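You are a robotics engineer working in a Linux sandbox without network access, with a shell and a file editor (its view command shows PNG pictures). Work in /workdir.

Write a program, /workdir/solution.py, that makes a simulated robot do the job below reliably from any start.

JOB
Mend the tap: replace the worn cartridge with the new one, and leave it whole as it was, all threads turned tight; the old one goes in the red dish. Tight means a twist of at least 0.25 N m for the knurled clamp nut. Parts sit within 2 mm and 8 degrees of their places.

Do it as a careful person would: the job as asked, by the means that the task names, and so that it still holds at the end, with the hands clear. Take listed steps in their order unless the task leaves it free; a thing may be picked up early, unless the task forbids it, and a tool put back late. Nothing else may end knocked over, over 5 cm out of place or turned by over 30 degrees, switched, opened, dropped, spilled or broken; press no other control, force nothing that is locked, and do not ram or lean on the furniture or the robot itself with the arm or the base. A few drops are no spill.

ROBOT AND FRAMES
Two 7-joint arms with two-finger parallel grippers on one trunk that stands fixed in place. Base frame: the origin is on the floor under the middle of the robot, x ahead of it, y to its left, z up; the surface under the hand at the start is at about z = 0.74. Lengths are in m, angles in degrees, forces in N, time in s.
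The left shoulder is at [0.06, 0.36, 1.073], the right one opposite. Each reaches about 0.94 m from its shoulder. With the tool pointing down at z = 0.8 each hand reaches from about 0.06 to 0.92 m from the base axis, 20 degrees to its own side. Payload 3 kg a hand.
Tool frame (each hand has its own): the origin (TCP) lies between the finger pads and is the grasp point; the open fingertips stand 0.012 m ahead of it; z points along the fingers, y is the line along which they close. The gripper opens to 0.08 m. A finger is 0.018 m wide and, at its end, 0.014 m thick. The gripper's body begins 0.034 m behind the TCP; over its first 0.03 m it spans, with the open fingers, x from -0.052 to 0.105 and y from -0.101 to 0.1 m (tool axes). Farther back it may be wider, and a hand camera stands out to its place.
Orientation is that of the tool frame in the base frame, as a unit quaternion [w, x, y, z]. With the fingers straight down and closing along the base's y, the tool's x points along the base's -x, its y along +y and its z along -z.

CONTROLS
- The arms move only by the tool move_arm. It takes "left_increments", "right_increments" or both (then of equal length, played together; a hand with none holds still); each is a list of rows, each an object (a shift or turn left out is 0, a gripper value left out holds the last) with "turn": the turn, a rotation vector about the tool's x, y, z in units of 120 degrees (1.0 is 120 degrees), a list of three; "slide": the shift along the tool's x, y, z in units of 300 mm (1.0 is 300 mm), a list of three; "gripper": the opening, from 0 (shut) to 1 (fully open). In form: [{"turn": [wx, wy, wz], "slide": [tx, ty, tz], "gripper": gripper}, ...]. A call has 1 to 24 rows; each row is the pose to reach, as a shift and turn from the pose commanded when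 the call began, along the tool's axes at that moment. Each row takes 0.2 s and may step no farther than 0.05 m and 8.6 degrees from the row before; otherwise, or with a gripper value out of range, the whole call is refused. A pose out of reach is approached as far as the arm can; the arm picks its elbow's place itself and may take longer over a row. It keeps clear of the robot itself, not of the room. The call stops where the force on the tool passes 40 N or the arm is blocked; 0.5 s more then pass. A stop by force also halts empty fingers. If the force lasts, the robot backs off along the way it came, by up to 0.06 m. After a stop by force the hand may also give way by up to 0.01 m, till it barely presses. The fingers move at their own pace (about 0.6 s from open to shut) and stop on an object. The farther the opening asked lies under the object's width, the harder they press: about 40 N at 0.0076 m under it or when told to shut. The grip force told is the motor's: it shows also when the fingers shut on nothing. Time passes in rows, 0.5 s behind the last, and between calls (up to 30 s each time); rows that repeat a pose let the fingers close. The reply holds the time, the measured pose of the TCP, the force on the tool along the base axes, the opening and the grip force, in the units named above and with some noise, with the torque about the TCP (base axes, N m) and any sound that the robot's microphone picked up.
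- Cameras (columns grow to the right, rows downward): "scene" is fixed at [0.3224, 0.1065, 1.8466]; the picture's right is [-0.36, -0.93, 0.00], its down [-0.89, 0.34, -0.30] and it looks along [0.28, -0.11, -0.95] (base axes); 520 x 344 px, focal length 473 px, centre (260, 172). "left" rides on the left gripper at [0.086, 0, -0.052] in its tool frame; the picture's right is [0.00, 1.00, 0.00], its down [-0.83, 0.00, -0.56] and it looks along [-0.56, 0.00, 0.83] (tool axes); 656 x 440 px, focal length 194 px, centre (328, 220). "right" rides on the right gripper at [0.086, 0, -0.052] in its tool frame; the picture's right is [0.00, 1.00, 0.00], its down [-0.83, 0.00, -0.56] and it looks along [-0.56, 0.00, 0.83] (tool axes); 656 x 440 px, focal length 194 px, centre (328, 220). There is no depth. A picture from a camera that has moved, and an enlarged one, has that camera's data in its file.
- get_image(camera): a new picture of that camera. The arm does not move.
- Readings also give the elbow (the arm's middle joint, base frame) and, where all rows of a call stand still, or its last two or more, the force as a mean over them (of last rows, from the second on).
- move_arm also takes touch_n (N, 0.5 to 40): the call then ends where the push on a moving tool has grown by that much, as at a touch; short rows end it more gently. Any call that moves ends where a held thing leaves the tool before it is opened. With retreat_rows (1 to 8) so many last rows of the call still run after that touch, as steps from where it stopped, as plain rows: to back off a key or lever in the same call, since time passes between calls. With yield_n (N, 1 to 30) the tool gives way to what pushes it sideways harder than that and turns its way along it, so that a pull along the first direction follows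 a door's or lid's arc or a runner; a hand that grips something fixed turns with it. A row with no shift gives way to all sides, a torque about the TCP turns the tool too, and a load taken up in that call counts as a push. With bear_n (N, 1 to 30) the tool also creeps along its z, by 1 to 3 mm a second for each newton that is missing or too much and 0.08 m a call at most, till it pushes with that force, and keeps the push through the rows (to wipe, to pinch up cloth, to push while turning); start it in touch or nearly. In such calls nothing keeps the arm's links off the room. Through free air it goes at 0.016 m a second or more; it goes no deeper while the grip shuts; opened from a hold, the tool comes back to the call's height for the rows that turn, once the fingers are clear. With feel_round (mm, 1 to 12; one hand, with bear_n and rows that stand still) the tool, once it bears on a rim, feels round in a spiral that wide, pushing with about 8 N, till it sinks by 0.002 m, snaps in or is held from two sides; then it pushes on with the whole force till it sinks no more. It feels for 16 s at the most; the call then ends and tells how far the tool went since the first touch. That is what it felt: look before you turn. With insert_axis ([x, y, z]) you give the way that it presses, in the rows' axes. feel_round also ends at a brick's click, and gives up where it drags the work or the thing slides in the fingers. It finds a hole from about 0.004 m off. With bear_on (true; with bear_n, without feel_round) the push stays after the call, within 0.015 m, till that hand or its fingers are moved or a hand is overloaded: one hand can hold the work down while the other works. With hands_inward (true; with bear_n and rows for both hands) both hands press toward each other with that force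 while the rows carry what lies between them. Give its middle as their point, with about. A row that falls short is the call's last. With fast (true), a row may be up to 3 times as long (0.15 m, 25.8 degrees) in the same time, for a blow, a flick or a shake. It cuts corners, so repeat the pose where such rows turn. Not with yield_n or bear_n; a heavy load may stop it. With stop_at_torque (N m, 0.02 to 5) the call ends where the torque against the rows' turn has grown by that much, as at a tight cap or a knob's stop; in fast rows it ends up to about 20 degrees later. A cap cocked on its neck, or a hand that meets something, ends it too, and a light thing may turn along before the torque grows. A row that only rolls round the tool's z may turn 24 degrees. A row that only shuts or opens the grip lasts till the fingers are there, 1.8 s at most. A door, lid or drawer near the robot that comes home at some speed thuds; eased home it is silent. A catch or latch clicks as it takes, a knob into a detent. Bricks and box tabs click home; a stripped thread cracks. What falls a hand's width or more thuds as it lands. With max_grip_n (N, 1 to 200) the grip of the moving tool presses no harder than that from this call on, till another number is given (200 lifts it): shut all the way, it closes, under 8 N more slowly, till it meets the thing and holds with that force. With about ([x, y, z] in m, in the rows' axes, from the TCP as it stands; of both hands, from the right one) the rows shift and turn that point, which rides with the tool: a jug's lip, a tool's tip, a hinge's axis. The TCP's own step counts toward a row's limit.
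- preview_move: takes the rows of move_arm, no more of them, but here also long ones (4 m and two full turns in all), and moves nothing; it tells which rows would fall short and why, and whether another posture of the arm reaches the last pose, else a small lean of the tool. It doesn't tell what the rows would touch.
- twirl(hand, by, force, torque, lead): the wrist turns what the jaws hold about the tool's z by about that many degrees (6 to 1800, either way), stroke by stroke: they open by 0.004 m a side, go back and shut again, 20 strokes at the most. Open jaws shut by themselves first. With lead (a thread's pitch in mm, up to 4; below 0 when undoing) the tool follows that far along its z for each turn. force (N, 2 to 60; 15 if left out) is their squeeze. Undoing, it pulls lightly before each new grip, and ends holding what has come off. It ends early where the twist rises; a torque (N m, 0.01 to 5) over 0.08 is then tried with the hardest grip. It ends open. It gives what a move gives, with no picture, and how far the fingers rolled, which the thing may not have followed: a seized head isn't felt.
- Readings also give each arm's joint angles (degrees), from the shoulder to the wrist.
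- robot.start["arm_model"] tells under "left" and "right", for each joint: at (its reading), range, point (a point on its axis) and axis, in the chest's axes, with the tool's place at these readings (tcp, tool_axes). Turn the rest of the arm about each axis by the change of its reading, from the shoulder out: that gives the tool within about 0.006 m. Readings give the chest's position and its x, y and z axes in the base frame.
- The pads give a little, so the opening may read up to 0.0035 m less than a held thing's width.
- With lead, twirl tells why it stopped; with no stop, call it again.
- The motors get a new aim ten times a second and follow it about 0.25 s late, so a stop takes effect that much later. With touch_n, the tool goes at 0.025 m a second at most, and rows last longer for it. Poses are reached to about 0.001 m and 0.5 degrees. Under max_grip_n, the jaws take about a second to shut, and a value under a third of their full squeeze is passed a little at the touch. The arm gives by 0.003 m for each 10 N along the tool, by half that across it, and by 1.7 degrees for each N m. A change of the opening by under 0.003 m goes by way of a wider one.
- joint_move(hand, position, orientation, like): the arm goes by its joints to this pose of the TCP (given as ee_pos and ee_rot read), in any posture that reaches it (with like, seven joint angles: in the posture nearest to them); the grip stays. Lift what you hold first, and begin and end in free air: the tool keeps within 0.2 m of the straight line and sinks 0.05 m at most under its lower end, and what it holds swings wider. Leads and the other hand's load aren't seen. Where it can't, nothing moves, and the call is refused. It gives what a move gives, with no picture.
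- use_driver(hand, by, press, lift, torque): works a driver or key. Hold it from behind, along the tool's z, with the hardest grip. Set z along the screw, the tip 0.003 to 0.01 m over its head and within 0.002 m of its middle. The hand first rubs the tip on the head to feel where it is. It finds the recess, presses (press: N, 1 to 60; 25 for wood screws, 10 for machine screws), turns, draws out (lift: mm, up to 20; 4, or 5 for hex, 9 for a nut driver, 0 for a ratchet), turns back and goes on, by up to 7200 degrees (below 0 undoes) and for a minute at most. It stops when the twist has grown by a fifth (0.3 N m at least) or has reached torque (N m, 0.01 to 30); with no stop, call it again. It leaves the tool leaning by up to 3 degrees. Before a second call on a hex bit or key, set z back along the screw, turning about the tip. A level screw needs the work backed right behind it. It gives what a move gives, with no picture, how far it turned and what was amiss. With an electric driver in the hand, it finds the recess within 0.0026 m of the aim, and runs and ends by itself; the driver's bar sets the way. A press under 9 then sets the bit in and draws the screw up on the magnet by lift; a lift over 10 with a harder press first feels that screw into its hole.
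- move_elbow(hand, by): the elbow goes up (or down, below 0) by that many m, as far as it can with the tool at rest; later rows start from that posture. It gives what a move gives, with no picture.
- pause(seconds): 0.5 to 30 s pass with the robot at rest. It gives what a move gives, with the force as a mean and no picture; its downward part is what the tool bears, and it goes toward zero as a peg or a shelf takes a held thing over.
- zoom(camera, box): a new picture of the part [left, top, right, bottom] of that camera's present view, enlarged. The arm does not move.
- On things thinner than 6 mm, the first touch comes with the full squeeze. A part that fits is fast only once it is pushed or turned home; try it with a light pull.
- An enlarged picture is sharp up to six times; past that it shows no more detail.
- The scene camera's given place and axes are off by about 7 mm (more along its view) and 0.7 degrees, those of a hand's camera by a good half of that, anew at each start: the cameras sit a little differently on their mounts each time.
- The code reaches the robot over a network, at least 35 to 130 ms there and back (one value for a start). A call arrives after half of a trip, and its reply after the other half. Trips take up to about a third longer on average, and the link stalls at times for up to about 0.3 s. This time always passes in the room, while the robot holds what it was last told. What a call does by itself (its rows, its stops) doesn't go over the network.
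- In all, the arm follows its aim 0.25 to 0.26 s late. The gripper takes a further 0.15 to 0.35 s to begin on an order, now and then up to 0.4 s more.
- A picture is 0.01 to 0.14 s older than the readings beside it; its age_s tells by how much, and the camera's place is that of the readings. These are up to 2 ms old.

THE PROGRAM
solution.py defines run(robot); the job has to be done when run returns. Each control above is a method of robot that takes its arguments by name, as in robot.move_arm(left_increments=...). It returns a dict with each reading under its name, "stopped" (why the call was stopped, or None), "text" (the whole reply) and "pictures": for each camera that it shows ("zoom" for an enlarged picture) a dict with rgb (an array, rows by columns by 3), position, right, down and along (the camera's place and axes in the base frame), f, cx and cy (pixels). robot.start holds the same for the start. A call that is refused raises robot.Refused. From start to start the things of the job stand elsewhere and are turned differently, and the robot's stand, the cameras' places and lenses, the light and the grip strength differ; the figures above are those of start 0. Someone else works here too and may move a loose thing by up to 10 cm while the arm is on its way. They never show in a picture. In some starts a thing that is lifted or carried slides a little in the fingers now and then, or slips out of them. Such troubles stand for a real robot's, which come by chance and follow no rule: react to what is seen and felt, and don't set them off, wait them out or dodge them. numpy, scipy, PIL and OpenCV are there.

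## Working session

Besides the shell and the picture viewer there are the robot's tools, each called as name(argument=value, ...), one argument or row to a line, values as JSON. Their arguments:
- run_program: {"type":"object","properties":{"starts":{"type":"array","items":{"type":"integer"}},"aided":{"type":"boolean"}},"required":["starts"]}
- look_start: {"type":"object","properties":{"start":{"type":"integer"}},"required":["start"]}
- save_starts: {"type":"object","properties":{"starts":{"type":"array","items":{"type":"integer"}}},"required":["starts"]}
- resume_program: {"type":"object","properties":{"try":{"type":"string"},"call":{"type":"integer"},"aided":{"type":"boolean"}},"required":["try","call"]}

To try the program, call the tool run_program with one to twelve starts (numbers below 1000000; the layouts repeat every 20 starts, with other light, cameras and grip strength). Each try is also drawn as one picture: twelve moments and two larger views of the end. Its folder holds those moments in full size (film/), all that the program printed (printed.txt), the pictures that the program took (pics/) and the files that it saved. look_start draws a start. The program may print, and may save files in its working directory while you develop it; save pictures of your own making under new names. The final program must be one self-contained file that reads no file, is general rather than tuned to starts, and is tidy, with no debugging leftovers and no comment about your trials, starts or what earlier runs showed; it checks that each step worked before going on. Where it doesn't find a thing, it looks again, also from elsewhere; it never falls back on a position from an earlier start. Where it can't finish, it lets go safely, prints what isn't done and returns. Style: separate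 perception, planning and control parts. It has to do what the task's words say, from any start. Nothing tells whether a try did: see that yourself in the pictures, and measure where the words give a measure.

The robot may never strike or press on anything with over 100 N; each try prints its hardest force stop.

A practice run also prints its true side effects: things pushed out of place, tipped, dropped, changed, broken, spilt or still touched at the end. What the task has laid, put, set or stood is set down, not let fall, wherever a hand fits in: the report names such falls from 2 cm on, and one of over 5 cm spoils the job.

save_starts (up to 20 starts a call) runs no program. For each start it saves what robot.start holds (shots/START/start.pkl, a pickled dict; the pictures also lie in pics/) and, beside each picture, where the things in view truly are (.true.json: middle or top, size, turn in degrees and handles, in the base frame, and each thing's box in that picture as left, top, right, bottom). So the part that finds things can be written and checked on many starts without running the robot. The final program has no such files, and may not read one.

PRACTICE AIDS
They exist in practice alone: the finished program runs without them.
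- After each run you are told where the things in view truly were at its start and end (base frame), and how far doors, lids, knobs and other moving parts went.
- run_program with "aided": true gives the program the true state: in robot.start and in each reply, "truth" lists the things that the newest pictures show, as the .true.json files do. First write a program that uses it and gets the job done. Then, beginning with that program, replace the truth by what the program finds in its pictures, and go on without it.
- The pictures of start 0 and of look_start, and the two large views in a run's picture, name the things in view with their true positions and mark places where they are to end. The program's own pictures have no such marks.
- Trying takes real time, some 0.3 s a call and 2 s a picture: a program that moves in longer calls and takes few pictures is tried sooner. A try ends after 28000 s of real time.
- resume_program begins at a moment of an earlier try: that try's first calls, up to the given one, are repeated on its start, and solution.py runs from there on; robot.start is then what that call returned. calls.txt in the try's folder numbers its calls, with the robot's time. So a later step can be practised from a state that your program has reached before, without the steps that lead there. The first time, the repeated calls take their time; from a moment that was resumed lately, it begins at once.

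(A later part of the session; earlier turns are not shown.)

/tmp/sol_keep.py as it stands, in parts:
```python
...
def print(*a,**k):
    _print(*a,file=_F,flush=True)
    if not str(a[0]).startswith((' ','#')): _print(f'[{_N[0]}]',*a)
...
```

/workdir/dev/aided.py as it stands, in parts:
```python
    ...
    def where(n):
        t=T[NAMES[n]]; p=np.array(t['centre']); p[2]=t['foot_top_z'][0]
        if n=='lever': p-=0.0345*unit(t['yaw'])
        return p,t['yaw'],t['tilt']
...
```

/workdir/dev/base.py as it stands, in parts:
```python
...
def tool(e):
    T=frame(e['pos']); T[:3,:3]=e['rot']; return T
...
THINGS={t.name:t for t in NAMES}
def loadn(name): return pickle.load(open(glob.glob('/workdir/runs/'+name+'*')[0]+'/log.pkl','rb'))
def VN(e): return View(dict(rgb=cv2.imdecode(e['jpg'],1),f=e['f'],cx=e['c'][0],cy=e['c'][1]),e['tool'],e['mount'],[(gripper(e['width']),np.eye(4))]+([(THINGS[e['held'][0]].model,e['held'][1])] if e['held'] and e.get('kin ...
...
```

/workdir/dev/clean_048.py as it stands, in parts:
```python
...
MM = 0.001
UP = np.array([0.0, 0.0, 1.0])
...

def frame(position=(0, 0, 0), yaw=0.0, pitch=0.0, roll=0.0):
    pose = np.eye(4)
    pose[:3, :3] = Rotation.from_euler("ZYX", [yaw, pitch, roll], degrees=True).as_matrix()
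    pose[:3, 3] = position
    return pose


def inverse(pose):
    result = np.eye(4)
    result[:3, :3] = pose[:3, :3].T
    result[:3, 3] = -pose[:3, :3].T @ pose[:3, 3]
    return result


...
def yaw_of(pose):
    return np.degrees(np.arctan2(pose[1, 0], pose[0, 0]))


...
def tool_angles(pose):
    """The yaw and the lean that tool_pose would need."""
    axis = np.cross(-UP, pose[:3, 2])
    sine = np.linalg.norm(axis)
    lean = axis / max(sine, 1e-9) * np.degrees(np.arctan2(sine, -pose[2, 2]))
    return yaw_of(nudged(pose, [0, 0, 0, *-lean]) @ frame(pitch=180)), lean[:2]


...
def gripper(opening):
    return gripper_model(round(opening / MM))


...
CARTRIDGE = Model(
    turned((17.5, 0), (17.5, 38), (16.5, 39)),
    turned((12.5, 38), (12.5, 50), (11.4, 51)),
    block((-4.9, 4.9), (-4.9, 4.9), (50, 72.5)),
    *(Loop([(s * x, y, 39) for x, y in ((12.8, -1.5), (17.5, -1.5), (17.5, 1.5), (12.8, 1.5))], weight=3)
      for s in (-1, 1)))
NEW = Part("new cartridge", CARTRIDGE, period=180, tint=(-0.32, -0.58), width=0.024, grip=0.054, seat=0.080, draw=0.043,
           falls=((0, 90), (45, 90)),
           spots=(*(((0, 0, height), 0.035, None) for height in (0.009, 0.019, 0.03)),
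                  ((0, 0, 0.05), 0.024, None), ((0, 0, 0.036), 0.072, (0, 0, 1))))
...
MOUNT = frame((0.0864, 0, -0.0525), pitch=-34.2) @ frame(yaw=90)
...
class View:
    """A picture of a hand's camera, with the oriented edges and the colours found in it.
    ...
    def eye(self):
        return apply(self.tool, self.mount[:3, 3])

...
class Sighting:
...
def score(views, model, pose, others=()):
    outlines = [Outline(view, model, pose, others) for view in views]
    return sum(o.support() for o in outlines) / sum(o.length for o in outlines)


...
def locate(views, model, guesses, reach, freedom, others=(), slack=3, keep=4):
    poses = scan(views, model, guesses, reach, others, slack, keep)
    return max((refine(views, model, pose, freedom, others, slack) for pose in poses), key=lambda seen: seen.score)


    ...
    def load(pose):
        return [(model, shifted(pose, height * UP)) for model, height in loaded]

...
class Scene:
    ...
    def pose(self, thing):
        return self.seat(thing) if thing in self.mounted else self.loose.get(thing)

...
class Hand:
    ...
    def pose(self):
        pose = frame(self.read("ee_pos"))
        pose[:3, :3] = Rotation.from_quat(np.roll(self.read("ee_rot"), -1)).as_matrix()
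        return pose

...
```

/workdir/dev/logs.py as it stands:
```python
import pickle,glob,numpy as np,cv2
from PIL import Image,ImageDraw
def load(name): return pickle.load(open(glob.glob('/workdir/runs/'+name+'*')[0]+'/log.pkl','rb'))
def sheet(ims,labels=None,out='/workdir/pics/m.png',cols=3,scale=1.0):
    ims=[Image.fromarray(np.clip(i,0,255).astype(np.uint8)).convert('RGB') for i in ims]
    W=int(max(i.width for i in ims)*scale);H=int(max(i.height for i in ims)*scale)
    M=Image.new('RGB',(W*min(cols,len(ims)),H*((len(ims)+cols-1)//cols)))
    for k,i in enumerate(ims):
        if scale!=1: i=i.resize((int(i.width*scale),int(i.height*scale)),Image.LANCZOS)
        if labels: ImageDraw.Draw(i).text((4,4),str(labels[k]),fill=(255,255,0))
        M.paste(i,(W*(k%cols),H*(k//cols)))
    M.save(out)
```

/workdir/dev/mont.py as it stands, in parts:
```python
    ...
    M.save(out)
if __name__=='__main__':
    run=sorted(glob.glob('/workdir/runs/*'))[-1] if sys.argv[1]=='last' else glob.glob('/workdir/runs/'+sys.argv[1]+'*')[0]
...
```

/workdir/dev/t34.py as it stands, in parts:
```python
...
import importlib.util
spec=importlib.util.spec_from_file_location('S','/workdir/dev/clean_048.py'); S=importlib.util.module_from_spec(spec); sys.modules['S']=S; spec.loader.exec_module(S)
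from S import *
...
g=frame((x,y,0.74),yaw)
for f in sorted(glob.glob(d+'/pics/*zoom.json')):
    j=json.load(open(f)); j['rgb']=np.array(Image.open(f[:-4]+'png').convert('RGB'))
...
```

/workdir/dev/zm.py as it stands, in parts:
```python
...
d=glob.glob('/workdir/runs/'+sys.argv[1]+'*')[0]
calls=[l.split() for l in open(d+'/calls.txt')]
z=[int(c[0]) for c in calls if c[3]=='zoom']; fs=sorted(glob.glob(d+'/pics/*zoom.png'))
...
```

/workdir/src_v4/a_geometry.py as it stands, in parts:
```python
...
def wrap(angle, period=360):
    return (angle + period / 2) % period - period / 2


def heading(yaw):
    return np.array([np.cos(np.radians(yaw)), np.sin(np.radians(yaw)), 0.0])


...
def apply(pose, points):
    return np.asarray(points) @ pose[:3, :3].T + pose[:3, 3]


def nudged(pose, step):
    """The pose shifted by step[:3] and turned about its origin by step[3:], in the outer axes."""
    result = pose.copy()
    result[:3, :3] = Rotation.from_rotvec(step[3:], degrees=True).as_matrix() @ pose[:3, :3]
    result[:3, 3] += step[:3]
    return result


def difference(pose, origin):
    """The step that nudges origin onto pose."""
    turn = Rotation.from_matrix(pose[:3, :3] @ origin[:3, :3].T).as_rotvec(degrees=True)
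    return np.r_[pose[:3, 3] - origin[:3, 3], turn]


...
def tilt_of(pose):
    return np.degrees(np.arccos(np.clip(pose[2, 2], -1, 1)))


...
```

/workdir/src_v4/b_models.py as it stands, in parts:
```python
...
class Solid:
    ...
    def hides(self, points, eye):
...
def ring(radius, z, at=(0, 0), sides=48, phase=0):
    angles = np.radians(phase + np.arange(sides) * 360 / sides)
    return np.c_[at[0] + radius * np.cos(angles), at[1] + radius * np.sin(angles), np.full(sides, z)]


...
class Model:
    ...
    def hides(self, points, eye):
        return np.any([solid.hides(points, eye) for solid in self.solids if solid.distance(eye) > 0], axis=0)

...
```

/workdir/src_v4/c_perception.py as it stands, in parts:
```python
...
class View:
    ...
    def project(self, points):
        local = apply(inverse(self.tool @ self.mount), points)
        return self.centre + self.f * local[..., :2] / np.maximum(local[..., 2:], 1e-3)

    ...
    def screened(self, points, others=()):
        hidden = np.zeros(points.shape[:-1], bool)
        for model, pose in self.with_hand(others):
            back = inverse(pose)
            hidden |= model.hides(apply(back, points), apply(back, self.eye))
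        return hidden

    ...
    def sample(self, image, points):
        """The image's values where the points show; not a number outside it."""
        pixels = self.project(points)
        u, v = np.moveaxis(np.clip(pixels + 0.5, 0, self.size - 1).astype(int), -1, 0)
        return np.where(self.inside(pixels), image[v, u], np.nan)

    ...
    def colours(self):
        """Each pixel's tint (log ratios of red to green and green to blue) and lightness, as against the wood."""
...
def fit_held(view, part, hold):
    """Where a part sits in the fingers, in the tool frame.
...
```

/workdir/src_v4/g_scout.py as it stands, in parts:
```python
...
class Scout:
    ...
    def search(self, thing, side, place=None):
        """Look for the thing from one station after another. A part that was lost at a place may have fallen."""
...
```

View /workdir/pics/m.png

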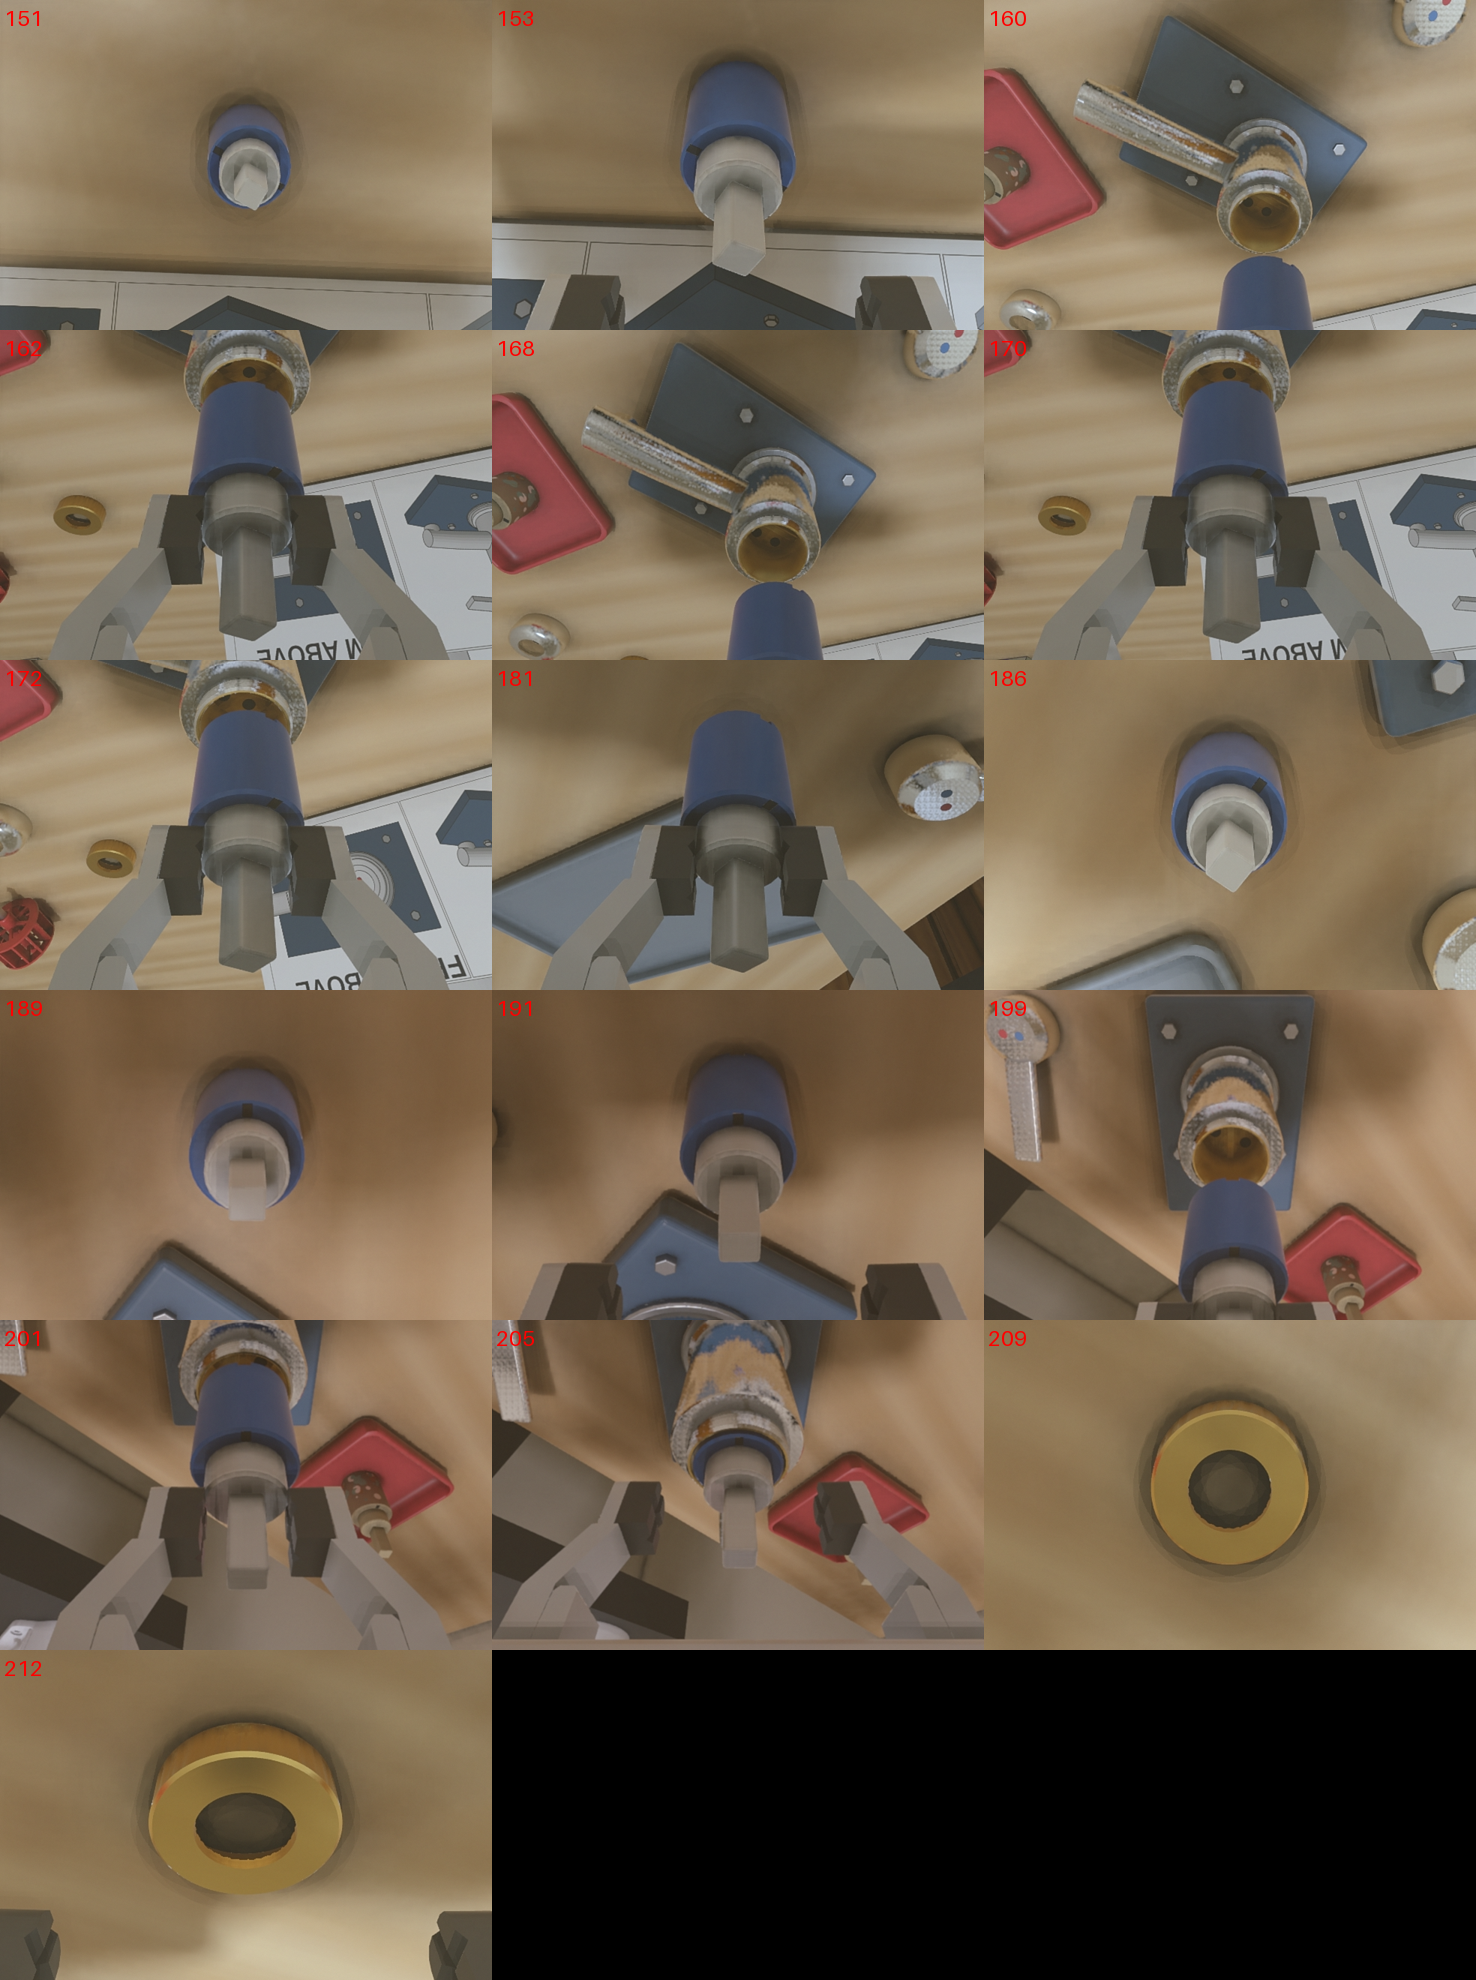

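```bash
cd /workdir; cat dev/base.py; cat > dev/t35.py <<'E'
import sys,glob,json
import importlib.util
spec=importlib.util.spec_from_file_location('S','/workdir/dev/clean_048.py'); S=importlib.util.module_from_spec(spec); sys.modules['S']=S; spec.loader.exec_module(S)
from S import *
from PIL import Image
np.set_printoptions(precision=3,suppress=True,linewidth=200)
def view(run,call,width=0.054):
    d=glob.glob('/workdir/runs/'+run+'*')[0]
    calls=[l.split() for l in open(d+'/calls.txt')]
    z=[int(c[0]) for c in calls if c[3]=='zoom']; f=sorted(glob.glob(d+'/pics/*zoom.json'))[z.index(call)]
    j=json.load(open(f)); j['rgb']=np.array(Image.open(f[:-4]+'png').convert('RGB'))
    cam=np.eye(4); cam[:3,:3]=np.array([j['right'],j['down'],j['along']]).T; cam[:3,3]=j['position']
    return View(j,cam@inverse(MOUNT),MOUNT,[(gripper(width),np.eye(4))])
if __name__=='__main__':
  for c in (151,153):
    v=view('048_start1008',c); print(c,'tool yaw',tool_angles(v.tool)[0],v.tool[:3,3])
    s0=locate([v],CARTRIDGE,[frame((0.741,0.005,0.74),69)],(0.012,0.012,0.006),(4*MM,4*MM,4*MM,0,0,5)); print(s0.pose[:3,3],yaw_of(s0.pose),s0.score)
    print([(y,round(float(score([v],CARTRIDGE,frame(s0.pose[:3,3],y))),2)) for y in range(69-90,69+90,10)])
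  for c in (162,170,172,181):
    v=view('048_start1008',c,0.024); print(c,'tool yaw',tool_angles(v.tool)[0]); v.tool=np.eye(4)
    out=[]
    for spin in range(-90,90,10):
        g=inverse(frame(NEW.grip*UP,spin,pitch=180))
        s=locate([v],CARTRIDGE,[g],(4*MM,4*MM,6*MM),(3*MM,3*MM,4*MM,1,1,5),keep=2); out.append((spin,round(yaw_of(inverse(s.pose)@frame(pitch=180))),round(float(s.score),2)))
    print(out)
E
python dev/t35.py
```

```text
import os; os.environ["OPENBLAS_NUM_THREADS"]="1"
import sys,time,json; sys.path.insert(0,'/workdir/dev')
from logs import *
np.set_printoptions(precision=3,suppress=True,linewidth=170)
for _f in sorted(glob.glob('/workdir/src/*.py')): exec(compile(open(_f).read(),_f,'exec'))
RUNS=['024_start1','024_start2']+[f'026_start{i}' for i in range(3,9)]
def draw(view,items,k=1):
    im=cv2.resize(view.rgb,None,fx=k,fy=k,interpolation=cv2.INTER_CUBIC).clip(0,255).astype(np.uint8)
    for it in items:
        o=Outline(view,*it)
        for p in o.pixels: 
            q=((p+0.5)*k-0.5).round().astype(int); im[q[1]:q[1]+1+(k>0.9),q[0]:q[0]+1+(k>0.9)]=(0,255,0)
    return im
NAMES={LEVER:'tap lever',DOME:'chrome dome cover',NUT:'knurled clamp nut',WORN:'worn cartridge',NEW:'new cartridge',TAP:'mixer tap',DISH:'red dish',TRAY:'grey parts tray'}
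SHORT=dict(lever=LEVER,dome=DOME,nut=NUT,old=WORN,new=NEW)
def true_pose(T,n):
    t=T[NAMES[n]]; p=np.array(t['centre']); p[2]=t['foot_top_z'][0]
    if n is LEVER: p-=0.0345*heading(t['yaw'])
    if n is TAP: p-=0.0275*heading(t['yaw'])
    return frame(p,t['yaw'])
CAL=pickle.load(open('/workdir/dev/cal.pkl','rb'))
def tool(e):
    T=frame(e['pos']); T[:3,:3]=e['rot']; return T
def V(e,C=np.eye(4)): return View(e['pic'],tool(e),MOUNT@C,[(gripper(e['width']),np.eye(4))])
def start_views(s):
    d=pickle.load(open(f'/workdir/shots/{s}/start.pkl','rb')); T={}
    for f in glob.glob(f'/workdir/shots/{s}/pics/*.true.json'):
        j=json.load(open(f)); j=j if isinstance(j,list) else j.get('things',j)
        for t in j: T[t['name']]=t
    out=[]
    for h in('left','right'):
        w,x,y,z=d[h+'_ee_rot']; P=frame(d[h+'_ee_pos']); P[:3,:3]=Rotation.from_quat([x,y,z,w]).as_matrix()
        out.append(View(d['pictures'][h],P,MOUNT,[(gripper(d[h+'_gripper_width']),np.eye(4))]))
    return out,T
THINGS={t.name:t for t in NAMES}
def loadn(name): return pickle.load(open(glob.glob('/workdir/runs/'+name+'*')[0]+'/log.pkl','rb'))
def VN(e): return View(dict(rgb=cv2.imdecode(e['jpg'],1),f=e['f'],cx=e['c'][0],cy=e['c'][1]),e['tool'],e['mount'],[(gripper(e['width']),np.eye(4))]+([(THINGS[e['held'][0]].model,e['held'][1])] if e['held'] and e.get('kind')!='fit_held' else []))
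def scene_of(e,D=None):
    S=Scene(); S.loose={THINGS[k]:v for k,v in e['loose'].items()}; S.mounted=[THINGS[k] for k in e['mounted']]; S.height=e['height']
    if D: S.top,S.bare,S.clutter=D['top'],D['bare'],D['clutter']
    return S
151 tool yaw 7.849324152804249 [ 0.727 -0.007  1.09 ]
[0.748 0.009 0.738] 68.4689828860155 0.3886022339489732
[(-21, 0.37), (-11, 0.36), (-1, 0.36), (9, 0.34), (19, 0.33), (29, 0.35), (39, 0.36), (49, 0.35), (59, 0.35), (69, 0.38), (79, 0.36), (89, 0.35), (99, 0.35), (109, 0.33), (119, 0.34), (129, 0.35), (139, 0.34), (149, 0.36)]
153 tool yaw 8.360434354848993 [0.744 0.005 0.833]
[0.747 0.007 0.739] 68.37986258863728 0.3480573021929219
[(-21, 0.34), (-11, 0.32), (-1, 0.29), (9, 0.3), (19, 0.29), (29, 0.3), (39, 0.31), (49, 0.31), (59, 0.31), (69, 0.35), (79, 0.31), (89, 0.28), (99, 0.29), (109, 0.27), (119, 0.29), (129, 0.3), (139, 0.31), (149, 0.32)]
162 tool yaw -12.022464939229147
[(-90, -83, 0.27), (-80, -67, 0.35), (-70, -64, 0.35), (-60, -61, 0.34), (-50, -60, 0.35), (-40, -34, 0.29), (-30, -27, 0.31), (-20, -26, 0.31), (-10, -25, 0.31), (0, 15, 0.28), (10, 23, 0.33), (20, 25, 0.35), (30, 31, 0.37), (40, 38, 0.31), (50, 45, 0.29), (60, 63, 0.32), (70, 64, 0.32), (80, 65, 0.31)]
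170 tool yaw -12.70836444869361
[(-90, -83, 0.29), (-80, -68, 0.34), (-70, -67, 0.35), (-60, -62, 0.34), (-50, -61, 0.35), (-40, -32, 0.3), (-30, -26, 0.32), (-20, -25, 0.32), (-10, -25, 0.32), (0, 14, 0.29), (10, 22, 0.34), (20, 23, 0.34), (30, 31, 0.35), (40, 37, 0.31), (50, 51, 0.29), (60, 64, 0.34), (70, 65, 0.33), (80, 65, 0.33)]
172 tool yaw -19.241968077985057
[(-90, -83, 0.29), (-80, -68, 0.35), (-70, -67, 0.35), (-60, -62, 0.34), (-50, -55, 0.32), (-40, -29, 0.31), (-30, -25, 0.32), (-20, -25, 0.32), (-10, -24, 0.33), (0, 14, 0.29), (10, 22, 0.34), (20, 23, 0.34), (30, 31, 0.35), (40, 36, 0.31), (50, 44, 0.28), (60, 65, 0.34), (70, 65, 0.33), (80, 66, 0.33)]
181 tool yaw 113.34324721965996
[(-90, -82, 0.26), (-80, -72, 0.31), (-70, -65, 0.33), (-60, -59, 0.35), (-50, -51, 0.32), (-40, -50, 0.32), (-30, -27, 0.31), (-20, -27, 0.31), (-10, -26, 0.31), (0, 13, 0.26), (10, 24, 0.32), (20, 25, 0.32), (30, 33, 0.34), (40, 35, 0.33), (50, 48, 0.29), (60, 63, 0.32), (70, 64, 0.33), (80, 65, 0.32)]
```

```bash
cd /workdir; cat > dev/t36.py <<'E'
from base import *
def notch(view,pose,img):
    eye=apply(inverse(pose),view.eye); out=[]
    for ph in (0,180):
        pts=np.array([[*(15.2*MM*heading(ph+a)[:2]),39.2*MM] for a in (0,-20,20)])
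        if CARTRIDGE.hides(pts[:1],eye).any() or view.screened(apply(pose,pts[:1])).any(): continue
        vis=~CARTRIDGE.hides(pts,eye)
        s=view.sample(img,apply(pose,pts))
        if vis[1:].any(): out.append(s[1:][vis[1:]].min()-s[0])
    return out
rows=[]
for d in sorted(glob.glob('/workdir/runs/0[34]*')):
    if not os.path.exists(d+'/log.pkl') or int(d.split('/')[-1][:3])<33: continue
    D=pickle.load(open(d+'/log.pkl','rb'))
    for e in D['log']:
        if e.get('kind')=='fit_again' and e['thing']=='new cartridge' and 'new cartridge' in e['truth'] and tilt_of(e['pose'])<10 and e['score']>0.25:
            v=VN(e); ty=e['truth']['new cartridge']['yaw']; err=wrap(yaw_of(e['pose'])-ty,180)
            if np.linalg.norm(apply(e['pose'],CARTRIDGE.middle)-e['truth']['new cartridge']['centre'])>0.01: continue
            p=e['pose'] if abs(err)<45 else e['pose']@frame(yaw=90)
            L=v.colours[1]; B=np.log(cv2.GaussianBlur(v.rgb[...,2],(0,0),1.2)+12)
            r=[max(notch(v,q,im),default=np.nan) for im in (L,B) for q in (p,p@frame(yaw=90))]
            rows.append((err,e['score'],np.linalg.norm(v.eye-p[:3,3]),*r))
            if abs(err)>8 or not r[0]>r[1]+0.1 or not r[2]>r[3]+0.1: print(d[-12:],e['call'],np.array(rows[-1]))
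rows=np.array(rows); print(len(rows),(abs(rows[:,0])>45).sum(),(abs(rows[:,0])>8).sum()); print(np.nanpercentile(rows[:,3:],[0,5,50,95,100],axis=0))
E
cd dev; python t36.py
```

```text
s/034_start4 213 [-0.091  0.405  0.291  0.016 -0.023  0.193 -0.031]
s/037_start7 150 [ 0.657  0.41   0.291 -0.093 -0.01   0.037 -0.034]
s/037_start7 173 [ 0.52   0.401  0.29  -0.13  -0.002  0.016 -0.009]
s/038_start7 181 [ 0.965  0.393  0.29  -0.126 -0.004  0.015 -0.03 ]
/039_start44 121 [ 0.121  0.44   0.285  0.048 -0.003  0.216 -0.012]
/039_start47 202 [ 0.718  0.375  0.291 -0.117 -0.004 -0.007 -0.042]
/040_start47 173 [ 1.095  0.371  0.293 -0.174  0.012 -0.045 -0.024]
/040_start52 123 [-1.57   0.327  0.285  0.082  0.009  0.259 -0.003]
/040_start53 124 [-0.161  0.391  0.294 -0.167  0.049 -0.022  0.066]
/040_start56 125 [-0.546  0.391  0.383  0.12   0.045  0.272  0.067]
/040_start56 152 [89.45   0.419  0.26   0.184  0.02   0.419  0.027]
/040_start59 122 [-2.649  0.398  0.284 -0.001  0.021  0.129 -0.011]
/043_start62 298 [0.055 0.383 0.282 0.051 0.002 0.249 0.006]
/043_start64 188 [ 0.36   0.426  0.284  0.079 -0.012  0.245 -0.023]
/043_start67 123 [ 0.979  0.346  0.288 -0.201 -0.009 -0.07  -0.024]
/043_start69 123 [ 0.081  0.377  0.277  0.055 -0.014  0.237 -0.008]
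110 1 1
[[-0.201 -0.15  -0.07  -0.172]
 [-0.106 -0.088  0.026 -0.115]
 [ 0.18  -0.012  0.415 -0.024]
 [ 0.269  0.021  0.592  0.026]
 [ 0.369  0.055  0.725  0.067]]
```

```bash
cd /workdir/dev; cat > t37.py <<'E'
from base import *
ims=[]
for r,c in (('034_start4',213),('037_start7',150),('040_start47',173),('040_start53',124),('040_start56',152),('043_start67',123),('040_start59',122),('043_start69',123)):
    e=[e for e in loadn(r)['log'] if e['call']==c][0]; v=VN(e); p=e['pose']
    k=3; im=cv2.resize(v.rgb,None,fx=k,fy=k,interpolation=cv2.INTER_CUBIC).clip(0,255).astype(np.uint8)
    eye=apply(inverse(p),v.eye)
    for ph in (0,180):
        pts=np.array([[*(15.2*MM*heading(ph+a)[:2]),39.2*MM] for a in (0,-20,20)])
        for q,h in zip(v.project(apply(p,pts)),CARTRIDGE.hides(pts,eye)): cv2.circle(im,tuple(((q+.5)*k).astype(int)),2,(255,0,0) if h else (0,255,0),-1)
    u=(v.project(apply(p,[0,0,0.04]))*k).astype(int); im=np.pad(im,((400,400),(400,400),(0,0)))[u[1]+200:u[1]+600,u[0]+200:u[0]+600]
    ims.append(im)
cv2.imwrite('/workdir/pics/m.png',np.vstack([np.hstack(ims[:4]),np.hstack(ims[4:])])[...,::-1])
E
python t37.py
```

```text
(no output)
```

View /workdir/pics/m.png

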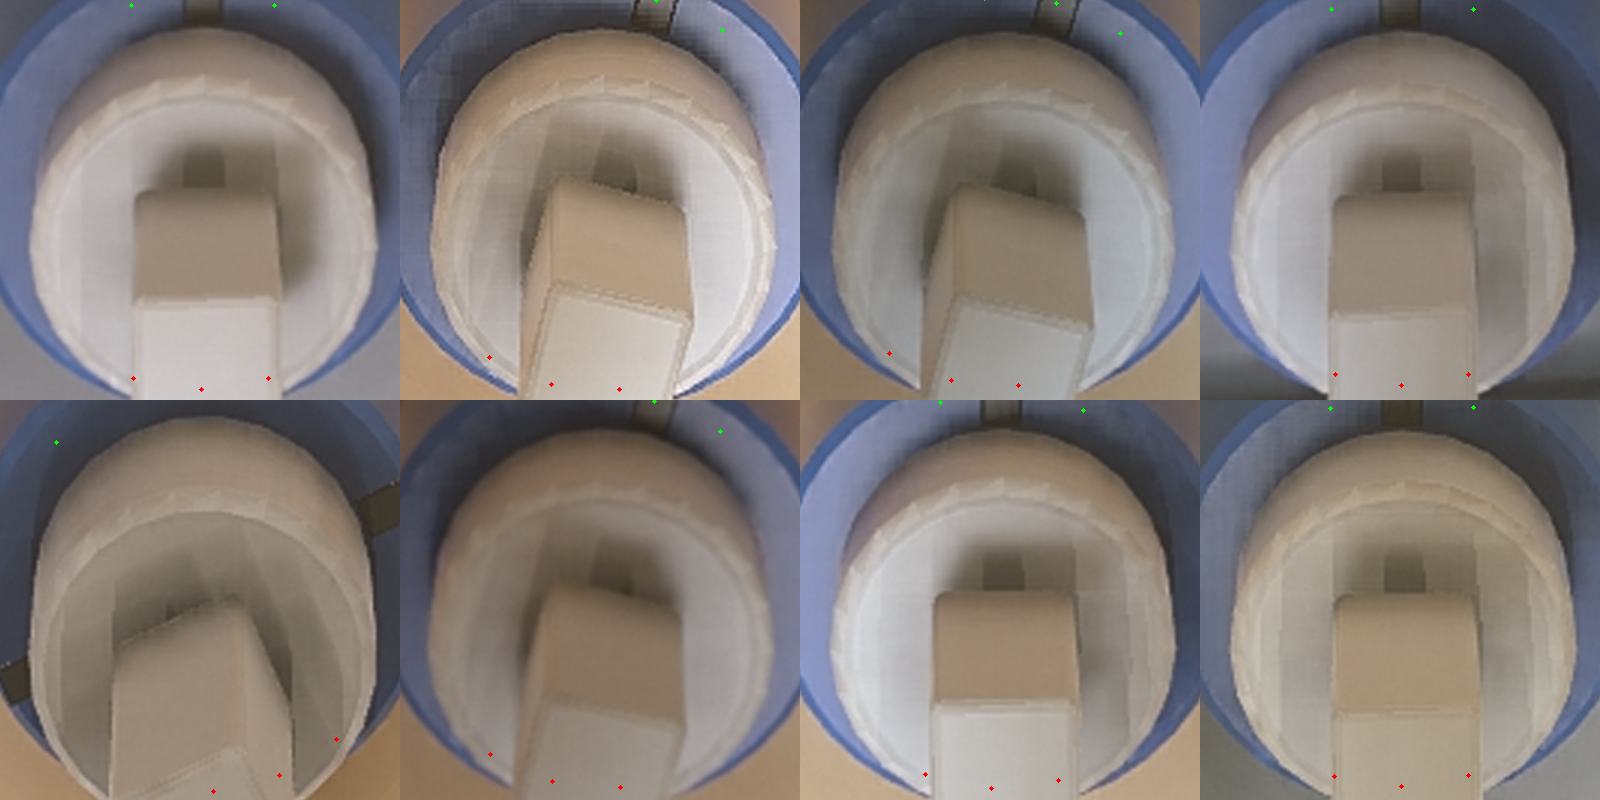

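```bash
cd /workdir/dev; cat > t36.py <<'E'
from base import *
def notch_contrast(views, pose):
    """How much less blue a cartridge's shoulder is where this pose has its notches than at right angles to them."""
    spots = MM * ring(15.2, 39.2, sides=4)
    out=[]
    for view in views:
        shown = ~CARTRIDGE.hides(spots, apply(inverse(pose), view.eye)) & ~view.screened(apply(pose, spots))
        warmth = np.where(shown, view.sample(view.colours[0].sum(axis=2), apply(pose, spots)), np.nan)
        out.append(warmth)
    return np.array(out)
rows=[]
for d in sorted(glob.glob('/workdir/runs/0[34]*')):
    if not os.path.exists(d+'/log.pkl') or int(d.split('/')[-1][:3])<33: continue
    D=pickle.load(open(d+'/log.pkl','rb'))
    for e in D['log']:
        if e.get('kind')=='fit_again' and e['thing']=='new cartridge' and 'new cartridge' in e['truth'] and tilt_of(e['pose'])<10 and e['score']>0.25:
            v=VN(e); ty=e['truth']['new cartridge']['yaw']; err=wrap(yaw_of(e['pose'])-ty,180)
            if np.linalg.norm(apply(e['pose'],CARTRIDGE.middle)-e['truth']['new cartridge']['centre'])>0.01: continue
            p=e['pose'] if abs(err)<45 else e['pose']@frame(yaw=90)
            w=notch_contrast([v],p)[0]
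            m=np.nanmean(w[::2])-np.nanmean(w[1::2]); rows.append(m)
            if not m>0.25: print(d[-12:],e['call'],round(err),w,round(np.linalg.norm(v.eye-p[:3,3]),2))
print(len(rows),np.nanpercentile(rows,[0,5,25,50,95,100]))
E
python t36.py 2>&1 | grep -v Warn
```

```text
/039_start43 125 0 [-0.462 -0.582 -0.316    nan] 0.29
/040_start56 125 -1 [-0.244    nan -0.27  -0.427] 0.38
110 [0.17  0.278 0.418 0.481 0.671 0.704]
```

```bash
cd /workdir/dev; cat > t36.py <<'E'
from base import *
def contrasts(view, pose, others=()):
    spots = apply(pose, [MM * ring(15.2, 39.2, sides=4, phase=phase) for phase in (0, -22, 22)])
    grey = view.sample(view.colours[0].sum(axis=2), spots)
    grey[view.screened(spots, [(CARTRIDGE, pose), *others])] = np.nan
    return grey[0] - np.fmin(grey[1], grey[2]), grey[0]-np.fmax(grey[1],grey[2])
rows={'fit_again':[],'fit_held':[]}
for d in sorted(glob.glob('/workdir/runs/0[34]*')):
    if not os.path.exists(d+'/log.pkl') or int(d.split('/')[-1][:3])<33: continue
    D=pickle.load(open(d+'/log.pkl','rb'))
    for e in D['log']:
        if e.get('kind') in rows and e['thing']=='new cartridge' and 'new cartridge' in e['truth'] and tilt_of(e['pose'])<10 and e['score']>0.2:
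            v=VN(e); ty=e['truth']['new cartridge']['yaw']; err=wrap(yaw_of(e['pose'])-ty,180)
            if np.linalg.norm(apply(e['pose'],CARTRIDGE.middle)-e['truth']['new cartridge']['centre'])>0.01: continue
            p=e['pose'] if abs(err)<45 else e['pose']@frame(yaw=90)
            w,w2=contrasts(v,p)
            m=np.nansum((w2-0.15)*[1,-1,1,-1]); m1=np.nansum((w-0.2)*[1,-1,1,-1]); rows[e['kind']].append((m1,m))
            if not min(m,m1)>0.1 or abs(err)>4: print(d[-12:],e['kind'],e['call'],round(err),w,w2,round(np.linalg.norm(v.eye-p[:3,3]),2))
for k,r in rows.items(): print(k,len(r),np.nanpercentile(r,[0,5,25,50,95,100],axis=0).T)
E
python t36.py 2>&1 | grep -v Warn
```

```text
/038_start12 fit_held 238 -1 [0.371   nan   nan 0.278] [0.359   nan   nan 0.278] 0.15
s/038_start7 fit_held 230 -88 [  nan   nan 0.446   nan] [  nan   nan 0.423   nan] 0.14
/039_start43 fit_held 137 0 [  nan   nan 0.287   nan] [  nan   nan 0.272   nan] 0.14
/039_start43 fit_held 139 0 [  nan   nan 0.297   nan] [  nan   nan 0.297   nan] 0.14
/039_start44 fit_held 132 1 [0.265   nan   nan   nan] [0.262   nan   nan   nan] 0.13
/040_start56 fit_again 132 4 [0.115   nan 0.31  0.111] [ 0.038    nan  0.31  -0.085] 0.36
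/040_start56 fit_again 134 4 [  nan 0.036 0.615   nan] [   nan -0.016  0.546    nan] 0.36
/040_start56 fit_again 137 4 [   nan -0.017  0.263  0.02 ] [   nan -0.243  0.234 -0.029] 0.36
/040_start56 fit_again 152 89 [0.436   nan 0.447 0.027] [0.436   nan 0.397 0.02 ] 0.26
fit_again 113 [[0.114 0.426 0.551 0.64  0.867 1.05 ]
 [0.283 0.426 0.564 0.682 0.968 1.219]]
fit_held 60 [[0.065 0.097 0.173 0.213 0.292 0.363]
 [0.08  0.124 0.202 0.241 0.338 0.424]]
```

```bash
cd /workdir; grep -h -B1 "feel_round" runs/04[03]*/log.txt | grep -c feel_round; python - <<'E'
import glob,re
for d in sorted(glob.glob('/workdir/runs/043*')):
    cur=None; out=[]
    for l in open(d+'/log.txt'):
        m=re.search(r" fit \['(.*?)'\]",l)
        if m: cur=m[1]
        if 'feel_round' in l: out.append((cur,re.search(r'p=\[\S+ \S+ (\S+)\]',prev)[1],re.search(r'p=\[\S+ \S+ (\S+)\]',l)[1]))
        if ' p=[' in l and ' F=' in l: prev=l
    print(d[-7:],out)
E
cd dev; cat > t38.py <<'E'
from base import *
rng=np.random.default_rng(0); rows={}
for d in sorted(glob.glob('/workdir/runs/04[03]*')):
    D=pickle.load(open(d+'/log.pkl','rb'))
    for i,e in enumerate(D['log']):
        if e.get('kind')=='fit_on_tap' and D['log'][i-1].get('kind')=='fit_held' and e['score']>0.28:
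            v=VN(e); part=THINGS[e['thing']]; true=inverse(v.tool)@e['pose']
            s=fit_held(v,part,nudged(true,[0,0,-3*MM,0,0,0])); df=difference(s.pose,true)
            rows.setdefault(part.name,[]).append((s.score,df[2]*1000,np.hypot(*df[:2])*1000))
for k,r in rows.items(): print(k,len(r)); print(np.percentile(r,[0,10,50,90,100],axis=0).T)
E
python t38.py
```

```text
32
start61 [('lever', '0.8915', '0.8906')]
start62 [('clamp nut', '0.8742', '0.8685'), ('lever', '0.9023', '0.8902')]
start63 []
start64 [('lever', '0.9092', '0.8914')]
start65 [('dome cover', '0.8745', '0.8617'), ('lever', '0.9085', '0.8927')]
start66 [('new cartridge', '0.9085', '0.8734')]
start67 [('new cartridge', '0.9089', '0.8736')]
start68 [('new cartridge', '0.8892', '0.8719'), ('lever', '0.9074', '0.8898')]
start69 [('new cartridge', '0.8851', '0.8754'), ('lever', '0.9079', '0.8916')]
start70 [('lever', '0.8935', '0.8898')]
start71 [('clamp nut', '0.8724', '0.8691'), ('lever', '0.9071', '0.8906')]
start72 []
new cartridge 24
[[ 0.296  0.316  0.347  0.366  0.372]
 [-0.012 -0.007  0.     0.012  0.021]
 [ 0.001  0.003  0.014  0.039  0.073]]
clamp nut 24
[[ 0.351  0.375  0.398  0.425  0.447]
 [-0.001 -0.     0.004  0.011  0.021]
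 [ 0.     0.001  0.003  0.005  0.012]]
dome cover 19
[[ 0.282  0.284  0.309  0.335  0.342]
 [-0.005 -0.002  0.002  0.03   0.038]
 [ 0.     0.001  0.005  0.012  0.021]]
lever 23
[[ 0.318  0.35   0.371  0.412  0.438]
 [-0.005 -0.004  0.002  0.641  0.89 ]
 [ 0.     0.005  0.017  1.128  2.518]]
```

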